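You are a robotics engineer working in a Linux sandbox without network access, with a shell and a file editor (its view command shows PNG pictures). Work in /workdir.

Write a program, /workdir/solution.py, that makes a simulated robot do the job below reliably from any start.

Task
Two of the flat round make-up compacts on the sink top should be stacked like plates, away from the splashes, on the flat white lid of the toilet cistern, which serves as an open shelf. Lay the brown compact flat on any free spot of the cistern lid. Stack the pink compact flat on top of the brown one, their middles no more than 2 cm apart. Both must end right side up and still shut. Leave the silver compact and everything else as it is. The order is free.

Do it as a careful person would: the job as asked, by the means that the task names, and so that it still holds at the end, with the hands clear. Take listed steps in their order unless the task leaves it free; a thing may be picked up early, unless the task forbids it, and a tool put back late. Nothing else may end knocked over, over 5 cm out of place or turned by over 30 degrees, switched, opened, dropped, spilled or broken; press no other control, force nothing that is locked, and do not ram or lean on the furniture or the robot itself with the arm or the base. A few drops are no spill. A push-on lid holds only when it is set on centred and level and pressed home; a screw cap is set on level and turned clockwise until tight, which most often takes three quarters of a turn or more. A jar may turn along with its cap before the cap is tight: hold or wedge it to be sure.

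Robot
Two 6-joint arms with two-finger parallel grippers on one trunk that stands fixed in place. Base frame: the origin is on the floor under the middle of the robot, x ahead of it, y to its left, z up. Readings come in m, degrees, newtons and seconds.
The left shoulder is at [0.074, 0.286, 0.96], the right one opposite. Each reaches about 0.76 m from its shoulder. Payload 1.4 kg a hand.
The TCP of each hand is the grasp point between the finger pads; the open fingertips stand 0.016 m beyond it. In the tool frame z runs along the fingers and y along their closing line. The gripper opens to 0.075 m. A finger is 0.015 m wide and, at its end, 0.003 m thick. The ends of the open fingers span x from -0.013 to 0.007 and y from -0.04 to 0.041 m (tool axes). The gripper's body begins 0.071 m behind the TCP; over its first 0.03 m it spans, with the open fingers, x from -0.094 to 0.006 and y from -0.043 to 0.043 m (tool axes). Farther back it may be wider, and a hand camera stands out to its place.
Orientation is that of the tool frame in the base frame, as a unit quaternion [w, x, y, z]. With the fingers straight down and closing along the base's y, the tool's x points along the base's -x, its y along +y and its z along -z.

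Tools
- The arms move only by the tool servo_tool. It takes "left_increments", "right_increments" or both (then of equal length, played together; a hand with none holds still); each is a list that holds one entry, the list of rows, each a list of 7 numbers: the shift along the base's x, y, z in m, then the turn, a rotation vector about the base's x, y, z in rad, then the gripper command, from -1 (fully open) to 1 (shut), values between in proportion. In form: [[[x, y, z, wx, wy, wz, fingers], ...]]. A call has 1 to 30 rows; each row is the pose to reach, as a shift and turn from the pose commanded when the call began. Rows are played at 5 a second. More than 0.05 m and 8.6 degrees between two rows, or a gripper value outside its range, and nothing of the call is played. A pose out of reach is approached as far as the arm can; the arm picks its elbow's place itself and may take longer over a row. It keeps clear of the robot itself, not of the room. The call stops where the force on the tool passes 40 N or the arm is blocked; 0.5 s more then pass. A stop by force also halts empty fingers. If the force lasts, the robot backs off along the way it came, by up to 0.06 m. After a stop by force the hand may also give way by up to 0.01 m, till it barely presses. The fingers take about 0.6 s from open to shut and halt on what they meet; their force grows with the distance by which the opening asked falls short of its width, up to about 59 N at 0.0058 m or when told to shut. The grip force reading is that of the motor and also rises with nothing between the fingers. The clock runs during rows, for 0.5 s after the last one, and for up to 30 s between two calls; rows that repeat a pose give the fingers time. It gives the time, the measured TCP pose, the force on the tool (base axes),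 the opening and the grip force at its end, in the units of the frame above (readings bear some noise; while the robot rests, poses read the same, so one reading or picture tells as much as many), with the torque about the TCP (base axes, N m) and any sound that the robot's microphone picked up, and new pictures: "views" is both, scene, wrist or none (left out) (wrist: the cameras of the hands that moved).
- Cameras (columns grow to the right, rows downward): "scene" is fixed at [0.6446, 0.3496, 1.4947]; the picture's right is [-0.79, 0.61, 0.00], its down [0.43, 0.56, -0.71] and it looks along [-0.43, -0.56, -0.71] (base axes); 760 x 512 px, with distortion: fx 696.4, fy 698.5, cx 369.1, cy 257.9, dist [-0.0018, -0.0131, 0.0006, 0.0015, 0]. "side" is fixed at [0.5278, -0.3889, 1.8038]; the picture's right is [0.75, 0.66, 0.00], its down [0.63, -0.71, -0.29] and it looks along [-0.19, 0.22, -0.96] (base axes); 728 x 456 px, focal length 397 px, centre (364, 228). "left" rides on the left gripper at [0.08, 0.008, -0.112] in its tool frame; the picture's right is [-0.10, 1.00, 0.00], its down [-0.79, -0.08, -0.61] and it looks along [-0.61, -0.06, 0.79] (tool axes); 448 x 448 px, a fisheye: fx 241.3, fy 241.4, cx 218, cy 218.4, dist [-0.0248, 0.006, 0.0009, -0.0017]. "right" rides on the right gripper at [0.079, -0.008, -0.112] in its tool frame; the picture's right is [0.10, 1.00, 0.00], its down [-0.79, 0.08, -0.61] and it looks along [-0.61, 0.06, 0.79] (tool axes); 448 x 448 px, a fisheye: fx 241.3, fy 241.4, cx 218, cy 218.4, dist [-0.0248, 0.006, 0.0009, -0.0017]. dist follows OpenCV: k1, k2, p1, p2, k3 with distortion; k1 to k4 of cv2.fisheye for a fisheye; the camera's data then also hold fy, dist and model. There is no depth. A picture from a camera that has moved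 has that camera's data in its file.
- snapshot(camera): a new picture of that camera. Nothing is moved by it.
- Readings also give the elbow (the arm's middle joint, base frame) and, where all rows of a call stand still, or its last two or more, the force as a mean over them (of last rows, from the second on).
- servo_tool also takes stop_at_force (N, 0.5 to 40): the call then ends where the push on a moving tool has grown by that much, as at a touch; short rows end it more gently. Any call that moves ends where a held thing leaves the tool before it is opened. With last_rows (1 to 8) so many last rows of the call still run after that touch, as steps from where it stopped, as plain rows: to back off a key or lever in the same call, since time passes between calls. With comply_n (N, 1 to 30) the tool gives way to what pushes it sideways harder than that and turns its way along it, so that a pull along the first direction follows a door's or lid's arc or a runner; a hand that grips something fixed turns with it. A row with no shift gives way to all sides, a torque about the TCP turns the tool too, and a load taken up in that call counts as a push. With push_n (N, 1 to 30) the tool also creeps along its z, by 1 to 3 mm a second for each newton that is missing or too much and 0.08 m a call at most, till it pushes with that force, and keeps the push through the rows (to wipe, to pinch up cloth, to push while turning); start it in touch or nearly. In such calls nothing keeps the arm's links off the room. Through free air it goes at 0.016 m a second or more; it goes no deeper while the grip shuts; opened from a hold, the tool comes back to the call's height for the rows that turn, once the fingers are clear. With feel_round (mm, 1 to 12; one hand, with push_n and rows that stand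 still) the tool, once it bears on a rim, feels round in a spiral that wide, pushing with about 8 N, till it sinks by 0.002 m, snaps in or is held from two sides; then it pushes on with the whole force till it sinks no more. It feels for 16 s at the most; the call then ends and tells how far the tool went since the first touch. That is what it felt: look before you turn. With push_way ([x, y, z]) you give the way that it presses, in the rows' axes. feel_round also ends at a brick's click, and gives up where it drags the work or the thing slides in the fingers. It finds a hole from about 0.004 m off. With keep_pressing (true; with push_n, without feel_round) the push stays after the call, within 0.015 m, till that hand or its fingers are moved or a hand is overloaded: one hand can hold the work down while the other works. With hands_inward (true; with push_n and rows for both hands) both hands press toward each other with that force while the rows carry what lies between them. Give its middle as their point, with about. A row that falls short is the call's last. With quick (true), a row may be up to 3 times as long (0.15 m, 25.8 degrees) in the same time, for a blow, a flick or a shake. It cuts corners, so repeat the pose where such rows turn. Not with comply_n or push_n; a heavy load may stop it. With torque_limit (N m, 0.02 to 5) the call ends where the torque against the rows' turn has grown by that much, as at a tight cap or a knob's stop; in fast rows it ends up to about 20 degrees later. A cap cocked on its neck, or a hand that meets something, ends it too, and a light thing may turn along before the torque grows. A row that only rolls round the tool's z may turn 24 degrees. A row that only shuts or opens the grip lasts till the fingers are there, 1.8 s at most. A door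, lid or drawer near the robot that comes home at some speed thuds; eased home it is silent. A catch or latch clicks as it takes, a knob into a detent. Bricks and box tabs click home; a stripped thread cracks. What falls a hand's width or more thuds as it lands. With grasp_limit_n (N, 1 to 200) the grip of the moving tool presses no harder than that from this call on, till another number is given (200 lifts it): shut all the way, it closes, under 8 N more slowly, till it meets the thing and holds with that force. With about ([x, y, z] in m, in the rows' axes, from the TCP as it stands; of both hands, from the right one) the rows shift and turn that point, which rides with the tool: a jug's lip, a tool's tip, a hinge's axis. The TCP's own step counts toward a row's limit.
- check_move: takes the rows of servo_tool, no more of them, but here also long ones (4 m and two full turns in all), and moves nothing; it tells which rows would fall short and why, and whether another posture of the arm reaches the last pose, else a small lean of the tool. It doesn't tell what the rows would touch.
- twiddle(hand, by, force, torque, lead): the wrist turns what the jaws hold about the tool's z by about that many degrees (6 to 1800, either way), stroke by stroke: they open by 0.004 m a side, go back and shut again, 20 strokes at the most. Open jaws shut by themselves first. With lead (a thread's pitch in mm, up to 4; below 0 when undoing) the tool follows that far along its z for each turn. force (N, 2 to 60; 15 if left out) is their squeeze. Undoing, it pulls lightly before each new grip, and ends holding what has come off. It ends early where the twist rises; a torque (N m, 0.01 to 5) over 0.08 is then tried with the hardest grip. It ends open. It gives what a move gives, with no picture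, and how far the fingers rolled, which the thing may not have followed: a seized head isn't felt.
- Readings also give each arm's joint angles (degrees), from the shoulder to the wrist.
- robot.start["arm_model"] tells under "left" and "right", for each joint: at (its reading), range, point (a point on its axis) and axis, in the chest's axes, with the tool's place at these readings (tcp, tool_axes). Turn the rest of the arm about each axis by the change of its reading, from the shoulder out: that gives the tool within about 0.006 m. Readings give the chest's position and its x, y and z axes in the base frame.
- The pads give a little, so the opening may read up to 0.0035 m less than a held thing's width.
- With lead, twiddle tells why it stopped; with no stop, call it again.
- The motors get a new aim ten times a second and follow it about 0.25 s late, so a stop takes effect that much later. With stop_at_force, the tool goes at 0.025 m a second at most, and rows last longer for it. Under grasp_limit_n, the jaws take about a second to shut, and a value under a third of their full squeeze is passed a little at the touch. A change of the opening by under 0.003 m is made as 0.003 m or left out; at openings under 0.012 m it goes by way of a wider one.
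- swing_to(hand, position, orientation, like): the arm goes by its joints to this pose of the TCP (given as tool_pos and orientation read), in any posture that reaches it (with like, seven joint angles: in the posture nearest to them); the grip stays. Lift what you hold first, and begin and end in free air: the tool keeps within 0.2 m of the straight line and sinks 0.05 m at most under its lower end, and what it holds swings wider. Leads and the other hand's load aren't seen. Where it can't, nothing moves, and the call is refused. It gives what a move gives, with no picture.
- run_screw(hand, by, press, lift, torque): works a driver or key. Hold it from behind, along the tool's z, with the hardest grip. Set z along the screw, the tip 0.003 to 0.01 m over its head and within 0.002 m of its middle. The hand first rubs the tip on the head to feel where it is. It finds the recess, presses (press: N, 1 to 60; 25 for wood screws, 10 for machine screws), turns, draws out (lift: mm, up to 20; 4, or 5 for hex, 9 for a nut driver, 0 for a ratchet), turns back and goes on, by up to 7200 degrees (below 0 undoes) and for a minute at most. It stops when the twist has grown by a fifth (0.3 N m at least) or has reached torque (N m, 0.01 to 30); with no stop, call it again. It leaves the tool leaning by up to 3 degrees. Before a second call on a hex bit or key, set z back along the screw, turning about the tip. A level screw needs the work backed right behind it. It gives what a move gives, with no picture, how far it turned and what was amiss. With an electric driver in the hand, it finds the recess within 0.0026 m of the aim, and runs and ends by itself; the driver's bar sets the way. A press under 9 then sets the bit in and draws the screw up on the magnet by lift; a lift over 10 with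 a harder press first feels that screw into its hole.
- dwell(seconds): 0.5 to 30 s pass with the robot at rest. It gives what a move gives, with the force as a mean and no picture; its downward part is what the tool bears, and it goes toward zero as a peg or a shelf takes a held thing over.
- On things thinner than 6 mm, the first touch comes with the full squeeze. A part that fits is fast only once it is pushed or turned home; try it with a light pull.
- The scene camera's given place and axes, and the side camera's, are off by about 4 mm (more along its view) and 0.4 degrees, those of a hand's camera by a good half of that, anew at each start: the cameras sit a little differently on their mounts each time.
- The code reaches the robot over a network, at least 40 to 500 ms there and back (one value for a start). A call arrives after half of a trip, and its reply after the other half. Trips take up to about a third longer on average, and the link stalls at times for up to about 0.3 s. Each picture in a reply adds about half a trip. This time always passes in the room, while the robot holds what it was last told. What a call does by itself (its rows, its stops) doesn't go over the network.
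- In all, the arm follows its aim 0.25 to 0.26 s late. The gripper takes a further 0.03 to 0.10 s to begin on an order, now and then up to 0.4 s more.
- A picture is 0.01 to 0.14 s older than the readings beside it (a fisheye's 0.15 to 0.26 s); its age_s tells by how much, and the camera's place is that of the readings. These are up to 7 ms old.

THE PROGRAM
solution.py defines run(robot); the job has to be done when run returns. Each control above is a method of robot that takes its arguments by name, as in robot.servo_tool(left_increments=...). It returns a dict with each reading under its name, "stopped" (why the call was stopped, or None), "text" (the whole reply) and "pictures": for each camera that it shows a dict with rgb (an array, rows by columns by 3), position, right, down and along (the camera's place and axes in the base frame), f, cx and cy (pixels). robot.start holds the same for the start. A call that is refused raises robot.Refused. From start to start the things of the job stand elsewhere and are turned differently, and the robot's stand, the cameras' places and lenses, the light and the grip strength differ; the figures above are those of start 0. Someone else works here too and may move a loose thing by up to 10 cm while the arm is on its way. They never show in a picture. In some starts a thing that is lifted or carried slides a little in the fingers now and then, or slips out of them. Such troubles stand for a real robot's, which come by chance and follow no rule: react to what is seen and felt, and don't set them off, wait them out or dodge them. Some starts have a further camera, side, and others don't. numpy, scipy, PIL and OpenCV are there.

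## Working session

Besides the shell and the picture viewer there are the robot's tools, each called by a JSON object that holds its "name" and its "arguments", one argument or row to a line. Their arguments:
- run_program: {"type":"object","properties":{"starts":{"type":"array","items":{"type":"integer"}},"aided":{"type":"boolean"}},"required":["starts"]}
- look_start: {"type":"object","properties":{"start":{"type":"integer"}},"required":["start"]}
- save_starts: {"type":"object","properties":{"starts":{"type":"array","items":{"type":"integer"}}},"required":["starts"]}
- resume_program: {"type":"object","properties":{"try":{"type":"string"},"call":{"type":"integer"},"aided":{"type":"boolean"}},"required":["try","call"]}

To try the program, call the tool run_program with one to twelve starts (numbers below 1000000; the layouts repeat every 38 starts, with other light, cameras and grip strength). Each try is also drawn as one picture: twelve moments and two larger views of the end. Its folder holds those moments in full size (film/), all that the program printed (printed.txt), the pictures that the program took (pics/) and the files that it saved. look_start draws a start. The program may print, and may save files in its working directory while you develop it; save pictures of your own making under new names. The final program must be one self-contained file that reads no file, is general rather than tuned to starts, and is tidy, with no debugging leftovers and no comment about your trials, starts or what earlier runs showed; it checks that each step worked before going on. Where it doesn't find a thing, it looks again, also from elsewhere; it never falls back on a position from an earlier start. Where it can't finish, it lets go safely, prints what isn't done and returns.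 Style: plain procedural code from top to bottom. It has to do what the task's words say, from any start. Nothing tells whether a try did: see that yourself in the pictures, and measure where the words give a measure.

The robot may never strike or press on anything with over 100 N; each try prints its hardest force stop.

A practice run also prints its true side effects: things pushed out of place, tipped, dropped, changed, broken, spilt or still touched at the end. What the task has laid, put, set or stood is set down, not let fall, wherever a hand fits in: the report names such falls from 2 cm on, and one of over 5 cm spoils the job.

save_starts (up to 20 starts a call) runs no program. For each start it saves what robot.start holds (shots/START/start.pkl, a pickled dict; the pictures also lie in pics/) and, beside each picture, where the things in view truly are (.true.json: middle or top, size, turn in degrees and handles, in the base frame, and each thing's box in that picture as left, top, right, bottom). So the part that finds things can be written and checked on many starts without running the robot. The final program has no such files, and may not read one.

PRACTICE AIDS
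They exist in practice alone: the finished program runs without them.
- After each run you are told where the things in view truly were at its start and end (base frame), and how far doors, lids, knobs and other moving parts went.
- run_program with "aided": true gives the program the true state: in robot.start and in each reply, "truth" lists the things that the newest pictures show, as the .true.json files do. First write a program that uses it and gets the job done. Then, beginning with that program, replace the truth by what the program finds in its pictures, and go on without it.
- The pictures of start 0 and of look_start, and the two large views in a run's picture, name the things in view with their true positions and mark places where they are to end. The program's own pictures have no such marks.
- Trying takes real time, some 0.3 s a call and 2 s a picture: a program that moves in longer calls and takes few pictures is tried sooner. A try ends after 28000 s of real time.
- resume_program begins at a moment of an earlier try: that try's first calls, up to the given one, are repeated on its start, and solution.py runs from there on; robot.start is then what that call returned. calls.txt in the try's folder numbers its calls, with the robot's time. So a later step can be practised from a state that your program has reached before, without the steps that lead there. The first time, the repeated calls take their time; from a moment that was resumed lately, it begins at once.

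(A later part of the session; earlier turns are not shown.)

```bash
cd /workdir && sed -n '/^# Moving the arms/,$p' solution.py
```

```text
# Moving the arms

def flat_way(yaw):
    return np.array([np.cos(yaw), np.sin(yaw), 0.0])


def hand_axes(yaw, tilt, up=UP):
    """Tool axes with a level closing line and the fingers leaning out from straight down toward the heading yaw."""
    across = unit(np.cross(up, flat_way(yaw)))
    along = np.sin(tilt) * np.cross(across, up) - np.cos(tilt) * up
    return np.stack([np.cross(across, along), across, along], 1)


def heading(axes):
    return np.arctan2(-axes[0, 1], axes[1, 1])


def stretch(hand, tcp, axes):
    """The distance from shoulder to wrist for this pose; a straight arm has 0.516."""
    wrist = tcp + axes @ [-0.0434, 0.0, -0.1666] - SHOULDER[hand]
    out = unit(wrist * [1, 1, 0])
    link = unit(out * (axes[:, 2] @ out) + UP * axes[2, 2])
    return np.linalg.norm(wrist - 0.074 * link - 0.02 * out)


def play(bot, hand, rows, **options):
    rows = [[float(v) for v in row] + [bot["grip"][hand]] for row in rows]
    bot["now"] = bot["robot"].servo_tool(**{hand + "_increments": [rows]}, **options)
    if bot["now"]["stopped"]:
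        raise RuntimeError(f"the {hand} arm stopped: {bot['now']['stopped']}")


def move(bot, hand, tcp, axes=None, step=0.03):
    """Goes straight from the measured pose to this one and comes to rest."""
    here, now_axes = pose(bot["now"], hand)
    turn = np.zeros(3) if axes is None else Rotation.from_matrix(axes @ now_axes.T).as_rotvec()
    change = np.concatenate([tcp - here, turn])
    count = int(np.clip(np.ceil(max(np.linalg.norm(tcp - here) / step, np.linalg.norm(turn) / 0.1)), 1, 28))
    play(bot, hand, [change * min(k / count, 1) for k in range(1, count + 3)])


def settle(bot, hand, tcp, axes, tolerance, step):
    """Moves, then takes up what the joints' friction has left over."""
    for _ in range(3):
        move(bot, hand, tcp, axes, step)
        if np.linalg.norm(pose(bot["now"], hand)[0] - tcp) < tolerance:
            break


def rise(bot, hand, height):
    tcp = pose(bot["now"], hand)[0]
    if tcp[2] < height - 0.01:
        move(bot, hand, np.append(tcp[:2], height), step=0.02)


def rest(bot, hand):
    """Takes the empty hand up and out of the way."""
    rise(bot, hand, TRAVEL_Z)
    move(bot, hand, REST[hand], hand_axes(0.0, 0.0), 0.04)


def set_fingers(bot, hand, grip):
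    bot["grip"][hand] = grip
    play(bot, hand, np.zeros((7, 6)), grasp_limit_n=SQUEEZE)


def holds(bot, hand):
    return bot["grip"][hand] == SHUT and bot["now"][hand + "_width"] > 0.055


# Looking for the compacts

def picture(bot, hand):
    """A picture from the hand at rest."""
    play(bot, hand, np.zeros((1, 6)), views="wrist")
    return hand_view(bot["now"], hand, bot["mount"][hand])


def cameras(bot):
    """The fixed cameras and the right hand's, from the newest reading."""
    fixed = [cam for name, cam in bot["now"]["pictures"].items() if name not in SHOULDER]
    return fixed + [hand_view(bot["now"], "right", bot["mount"]["right"])]


def search(bot, finder, name):
    """Gives finder new pictures, from one lookout after another, till it returns something."""
    for place, yaw in LOOKOUTS:
        rise(bot, "right", TRAVEL_Z)
        move(bot, "right", np.array(place), hand_axes(np.radians(yaw), np.radians(10)), 0.04)
        play(bot, "right", np.zeros((1, 6)), views="both")
        found = finder(cameras(bot))
        if found:
            return found
    bot["vain searches"] += 1
    raise RuntimeError(f"{name} wasn't found")


def cistern_place(bot, point):
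    """How far a point lies behind the cistern lid's middle line, and how far to the left of its left end."""
    return bot["cistern"]["axes"] @ (point[:2] - bot["cistern"]["end"])


def on_cistern(bot, point):
    """Whether a point is over the bare part of the cistern lid, short of the cans that stand on it."""
    across, along = cistern_place(bot, point)
    return abs(across) < 0.09 and -0.28 < along < -0.02


def lies_flat(bot, fit):
    """Whether this can be a compact that lies on the sink top or on the bare part of the cistern lid."""
    if fit is None or fit["normal"][2] < np.cos(np.radians(18)):
        return False
    if on_cistern(bot, fit["foot"]):
        return abs(fit["foot"][2] - CISTERN_Z) < 0.05
    return abs(fit["foot"][2] - COUNTER_Z) < 0.045 and cistern_place(bot, fit["foot"])[1] > -0.02


def survey(bot, cams, colour):
    """The compact of this colour, anywhere on the sink top or the cistern lid, or None."""
    end, fits = bot["cistern"]["end"], []
    regions = [((0.25, -0.2), (0.85, 0.3), COUNTER_Z), (end - [0.12, 0.28], end + [0.12, 0.0], CISTERN_Z)]
    for cam in cams:
        offsets, firmness = (np.arange(-0.03, 0.04, 0.012), RIDING) if "fingers" in cam else (np.zeros(1), FIXED)
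        for low, high, height in regions:
            places = candidates(cam, colour, grid(low, high, 0.006, height + offsets), 3)
            found = [fit_compact(cam, colour, place, UP, firmness) for place in places]
            fits.append(best_fit(cam, colour, UP, [fit for fit in found if lies_flat(bot, fit)]))
    best = max(filter(None, fits), key=lambda fit: fit["quality"], default=None)
    return best if best and best["quality"] > 0.75 else None


def look(cam, colour, near, reaches=(0.03, 0.14)):
    """The compact near where it is expected, as a hand's camera sees it in its arm's own readings, or None."""
    fits = [fit_compact(cam, colour, near["foot"], near["normal"], RIDING, windows) for windows in (NARROW, MEDIUM)]
    for reach in reaches:
        if max(fit["quality"] for fit in fits) > 0.88:
            break
        heights = near["foot"][2] + np.arange(-0.032, 0.033, 0.008) * min(1.0, reach / 0.03)
        places = grid(near["foot"] - reach, near["foot"] + reach, max(0.003, reach / 25), heights)
        fits += [fit_compact(cam, colour, p, near["normal"], RIDING) for p in candidates(cam, colour, places, 3)]
    fit = best_fit(cam, colour, near["normal"], fits)
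    return fit if fit and fit["quality"] > 0.6 else None


# Taking a compact

def cistern_heading(bot, point):
    """A heading at the cistern that keeps the hand's camera between the sink top and the raised toilet lid."""
    return np.arcsin(np.clip((cistern_place(bot, point)[1] + 0.047) / 0.135, -0.92, 0.0))


def grip_pose(fit, axes, gap=0.0):
    """Where the TCP stands when the fingertips flank the compact's middle, or are still gap away along their line."""
    return fit["foot"] - axes @ (TIP + [0.0, 0.0, gap])


def plan_grasp(bot, hand, fit):
    """Heading and tilt of a grasp that keeps the fingers off the lid's tab, and how far it lies out of easy reach."""
    first, last = HEADINGS[hand]
    if on_cistern(bot, fit["foot"]):
        first, last = np.degrees(cistern_heading(bot, fit["foot"])) + [-10, 10]
    x, y, _ = fit["foot"] - SHOULDER[hand]
    plans = []
    for yaw in np.arange(first, last + 1, 5):
        for tilt in np.arange(44, 55, 2):
            axes = hand_axes(np.radians(yaw), np.radians(tilt), fit["normal"])
            beyond = max(0.0, stretch(hand, grip_pose(fit, axes), axes) - 0.5)
            tab = np.degrees(np.arccos(abs(np.cos(fit["lettering"] - np.radians(yaw)))))
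            cost = 0.5 * abs(yaw - np.degrees(np.arctan2(y, x))) + 5 * max(0, 43 - tab) + 3 * tilt + 8000 * beyond
            plans.append((cost, np.radians(yaw), np.radians(tilt), beyond))
    return min(plans)[1:]


def better_hand(bot, fit):
    beyond = {hand: plan_grasp(bot, hand, fit)[2] for hand in SHOULDER}
    return "right" if beyond["right"] <= beyond["left"] + 0.008 else "left"


def in_hand(bot, hand, fit):
    """The compact's place in tool axes."""
    tcp, axes = pose(bot["now"], hand)
    return {"foot": (fit["foot"] - tcp) @ axes, "normal": fit["normal"] @ axes}


def bite(held):
    """How far down the compact's rim the fingers reach where it is widest."""
    tip = TIP - held["foot"]
    return PROFILE[2][1] - max(0.0, tip @ held["normal"]) - abs(tip @ np.cross([0, 1, 0], held["normal"]))


def close_in(bot, hand, colour, fit):
    """Approaches along the fingers' line, looking at each stage. Returns the compact and whether they flank it."""
    yaw, tilt, _ = plan_grasp(bot, hand, fit)
    rise(bot, hand, TRAVEL_Z)
    axes = hand_axes(yaw, tilt)
    move(bot, hand, np.append(grip_pose(fit, axes, GAPS[0])[:2], TRAVEL_Z), axes)
    gaps = list(GAPS)
    while gaps:
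        gap = gaps.pop(0)
        axes = hand_axes(yaw, tilt, fit["normal"])
        settle(bot, hand, grip_pose(fit, axes, gap), axes, 0.0015 + gap / 10, 0.01 + gap / 6)
        last, fit = fit, look(picture(bot, hand), colour, fit)
        if not lies_flat(bot, fit):
            raise RuntimeError(f"the {colour} compact doesn't show lying in front of the hand")
        if np.linalg.norm(fit["foot"] - last["foot"]) > 0.03 + gap / 4:
            return fit, False
        if gap == GAPS[0]:
            if hand == "right" and better_hand(bot, fit) == "left":
                return fit, False
            yaw, tilt, _ = plan_grasp(bot, hand, fit)
        seen = in_hand(bot, hand, fit)
        if bite(seen) > 0.0115 or gap > GAPS[-1] and abs(seen["foot"][1]) < 0.004:
            gaps = [nearer for nearer in gaps if nearer < gap]
    return fit, True


def pick(bot, hand, colour, fit):
    """Grips the compact that the fingers flank and lifts it a little."""
    set_fingers(bot, hand, SHUT)
    if not holds(bot, hand):
        raise RuntimeError(f"the fingers missed the {colour} compact")
    tcp, axes = pose(bot["now"], hand)
    bot["source"] = dict(fit, yaw=heading(axes))
    bot["held"] = dict(in_hand(bot, hand, fit), colour=colour)
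    bot["held"]["foot"][1] = 0.0
    move(bot, hand, tcp + LIFT * UP, step=0.01)
    view_past_held(bot, hand)


def held_at(bot, hand):
    tcp, axes = pose(bot["now"], hand)
    return {"foot": tcp + axes @ bot["held"]["foot"], "normal": axes @ bot["held"]["normal"]}


def view_past_held(bot, hand):
    """Measures how the compact now sits in the fingers, and returns the picture with that compact masked."""
    cam, held = picture(bot, hand), bot["held"]
    check_held(bot, hand)
    fit = look(cam, held["colour"], held_at(bot, hand), (0.02,))
    if fit and np.linalg.norm(fit["foot"] - held_at(bot, hand)["foot"]) < 0.03:
        held.update(in_hand(bot, hand, fit))
    return dict(cam, screen=cover(cam, [surface(**held_at(bot, hand))]))


def check_held(bot, hand):
    if not holds(bot, hand):
        raise RuntimeError(f"the {bot['held']['colour']} compact slipped out of the fingers")


# Carrying and setting down

def bring(bot, hand, foot, normal, yaw, tolerance):
    """Takes the held compact's underside to foot, square to normal."""
    held = bot["held"]
    axes = hand_axes(yaw, min(np.arctan2(-held["normal"][0], -held["normal"][2]), np.radians(56)), normal)
    settle(bot, hand, foot - axes @ held["foot"], axes, tolerance, 0.02)
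    check_held(bot, hand)


def source_normal(bot, yaw):
    """The upright as the arm's readings have it at this heading, judged by how the held compact lay."""
    return Rotation.from_rotvec(UP * (yaw - bot["source"]["yaw"])).apply(bot["source"]["normal"])


def shallow(bot):
    """Whether the compact hangs so low in the fingers that it is worth a new grip."""
    return bite(bot["held"]) < 0.009


def carry_to_edge(bot):
    """Takes the held compact along the sink top to where the gap to the cistern is narrow, and looks at the hold."""
    source, (x, y) = bot["source"], bot["cistern"]["end"]
    yaw = (source["yaw"] + cistern_heading(bot, bot["cistern"]["spot"])) / 2
    edge = np.array([min(x, source["foot"][0]), y + 0.14, source["foot"][2] + LIFT])
    bring(bot, "right", edge, source_normal(bot, yaw), yaw, 0.02)
    view_past_held(bot, "right")


def touch_down(bot, hand, depth):
    """Lowers the held compact with a light push till it sinks no more, by depth at the most."""
    top = level = pose(bot["now"], hand)[0][2]
    while top - level < depth:
        play(bot, hand, np.zeros((6, 6)), push_n=3, push_way=[0, 0, -1])
        before, level = level, pose(bot["now"], hand)[0][2]
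        if before - level < 0.0015:
            return
    raise RuntimeError("nothing bore the compact where it was to be set down")


def release(bot, hand):
    """Opens the fingers, draws them back and returns the compact as it is then seen to lie, or None."""
    (tcp, axes), left = pose(bot["now"], hand), held_at(bot, hand)
    set_fingers(bot, hand, OPEN)
    move(bot, hand, tcp + 0.07 * UP - 0.03 * flat_way(heading(axes)), step=0.01)
    return look(picture(bot, hand), bot["held"]["colour"], left)


def lay(bot, hand, foot, yaw, margin):
    """Sets the held compact down on a bare place whose height is known within margin, and returns it as it lies."""
    normal = source_normal(bot, yaw)
    bring(bot, hand, np.append(foot[:2], max(bot["source"]["foot"][2], foot[2]) + LIFT), normal, yaw, 0.02)
    bring(bot, hand, foot + margin * UP, normal, yaw, 0.01)
    view_past_held(bot, hand)
    touch_down(bot, hand, 2 * margin + 0.01)
    return release(bot, hand)


def seat(top, base):
    """How far one compact lies aside of the other's middle (a vector), and how high over its lid."""
    apart = top["foot"] - base["foot"]
    height = apart @ base["normal"]
    return apart - height * base["normal"], height - THICK


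def hover(bot, base, gap, aside=0.0):
    """Holds the pink compact gap over the brown one's lid."""
    foot = base["foot"] + (THICK + gap) * base["normal"] + aside
    bring(bot, "right", foot, base["normal"], cistern_heading(bot, base["foot"]), 0.0025 + gap / 10)


def see_beneath(bot, top, base):
    """The brown compact by the rim that shows under the pink one in the newest picture, else as it was last seen."""
    cam = hand_view(bot["now"], "right", bot["mount"]["right"])
    cam["screen"] = cover(cam, [surface(top["foot"], top["normal"])])
    fit = fit_compact(cam, "brown", top["foot"] - THICK * top["normal"], top["normal"], FIXED, MEDIUM)
    shows = fit["quality"] > 0.5 and np.linalg.norm(fit["foot"] - base["foot"]) < 0.025
    return dict(base, **fit) if shows else base


def stack(bot, known):
    """Centres the held pink compact over the brown one by sight, and sets it down."""
    base, gap = known["brown"], 0.05
    over = np.append(base["foot"][:2], bot["source"]["foot"][2] + LIFT)
    bring(bot, "right", over, base["normal"], cistern_heading(bot, over), 0.02)
    for _ in range(8):
        hover(bot, base, gap)
        base = known["brown"] = look(view_past_held(bot, "right"), "brown", base)
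        if base is None or not on_cistern(bot, base["foot"]):
            raise RuntimeError("the brown compact doesn't show on the cistern lid")
        aside, above = seat(held_at(bot, "right"), base)
        if np.linalg.norm(aside) < 0.006 and above < 0.022:
            break
        gap = 0.035 if np.linalg.norm(aside) > 0.02 else 0.016
    else:
        raise RuntimeError("the pink compact couldn't be centred over the brown one")
    # The soft arm gives way outward as it presses down, so the aim lies short by that much.
    aim = -0.008 * unit((base["foot"] - SHOULDER["right"]) * [1, 1, 0])
    for tries_left in (2, 1, 0):
        hover(bot, base, 0.005, aim)
        touch_down(bot, "right", 0.018)
        aside, _ = seat(held_at(bot, "right"), base)
        if np.linalg.norm(aside) < 0.008 or not tries_left:
            break
        aim = aim - aside
        move(bot, "right", pose(bot["now"], "right")[0] + 0.02 * UP, step=0.01)
    known["pink"] = release(bot, "right")
    if known["pink"]:
        known["brown"] = see_beneath(bot, known["pink"], base)


# The job

def brown_laid(bot, known):
    return bot["laid"] and known["brown"] is not None and on_cistern(bot, known["brown"]["foot"])


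def stacked(bot, known):
    if not brown_laid(bot, known) or known["pink"] is None:
        return False
    aside, above = seat(known["pink"], known["brown"])
    level = known["pink"]["normal"] @ known["brown"]["normal"] > np.cos(np.radians(6))
    return np.linalg.norm(aside) < 0.014 and abs(above) < 0.01 and level


def advance(bot, known):
    """Makes the next move of the job, and notes in known where it leaves the compacts."""
    bot["cistern"] = bot["cistern"] or search(bot, find_cistern, "a free spot on the cistern lid")
    colour = "pink" if brown_laid(bot, known) else "brown"
    fit, known[colour] = known[colour], None
    if fit is None:
        known[colour] = search(bot, lambda cams: survey(bot, cams, colour), f"the {colour} compact")
        return
    hand = better_hand(bot, fit)
    fit, flanked = close_in(bot, hand, colour, fit)
    if not flanked:
        known[colour] = fit
        rest(bot, hand)
        return
    pick(bot, hand, colour, fit)
    regrip = shallow(bot)
    if hand == "right" and not on_cistern(bot, fit["foot"]) and not regrip:
        on_tab = bot["now"]["right_width"] > 2 * RADIUS
        carry_to_edge(bot)
        regrip = on_tab or shallow(bot)
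    if regrip and bot["regrips"] < 7:
        bot["regrips"] += 1
        below = np.append(held_at(bot, hand)["foot"][:2], fit["foot"][2])
        known[colour] = lay(bot, hand, below, heading(pose(bot["now"], hand)[1]), 0.02)
        rest(bot, hand)
    elif hand == "left":
        # The right arm can't reach this one, so the left one sets it down nearer.
        known[colour] = lay(bot, hand, fit["foot"] - [0.12, 0.0, 0.0], bot["source"]["yaw"], 0.012)
        rest(bot, hand)
    elif colour == "pink":
        stack(bot, known)
    else:
        spot = bot["cistern"]["spot"]
        known["brown"] = lay(bot, hand, spot, cistern_heading(bot, spot), 0.035)
        bot["laid"] = True


def clear_hand(bot, hand, known):
    """Puts a compact that is still held back where it was taken, and takes the hand out of the way."""
    if holds(bot, hand):
        rise(bot, hand, COUNTER_Z + 0.06)
        known[bot["held"]["colour"]] = lay(bot, hand, bot["source"]["foot"], bot["source"]["yaw"], 0.012)
    elif bot["grip"][hand] == SHUT:
        rise(bot, hand, pose(bot["now"], hand)[0][2] + 0.04)
        set_fingers(bot, hand, OPEN)
    rest(bot, hand)


def let_go(bot, known):
    """Frees both hands and parks them, with further tries where an arm is stopped."""
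    for hand in SHOULDER:
        for _ in range(3):
            try:
                clear_hand(bot, hand, known)
                break
            except (RuntimeError, bot["robot"].Refused) as trouble:
                print(f"While clearing the {hand} hand: {trouble}.")


def run(robot):
    bot = {"robot": robot, "now": robot.start, "grip": {"left": OPEN, "right": OPEN}, "laid": False, "regrips": 0,
           "vain searches": 0, "mount": {hand: measure_mount(robot.start, hand) for hand in SHOULDER}}
    cams = cameras(bot)
    bot["cistern"] = find_cistern(cams)
    known = {colour: bot["cistern"] and survey(bot, cams, colour) for colour in ("brown", "pink")}
    let_go(bot, known)
    troubles = 0
    for _ in range(32):
        try:
            advance(bot, known)
        except (RuntimeError, robot.Refused) as trouble:
            print(f"Trouble: {trouble}.")
            troubles += 1
            let_go(bot, known)
        if stacked(bot, known) or troubles == 10 or bot["vain searches"] == 2:
            break
    let_go(bot, known)
    if stacked(bot, known):
        print("Done: the brown compact lies on the cistern lid with the pink one on top.")
    elif brown_laid(bot, known):
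        print("Not done: the brown compact lies on the cistern lid, but the pink one isn't stacked on it.")
    else:
        print("Not done: the brown compact isn't seen laid on the cistern lid, and the pink one isn't stacked on it.")
```

```bash
cd /workdir && cp solution.py dev/final_016.py
```

```text
(no output)
```

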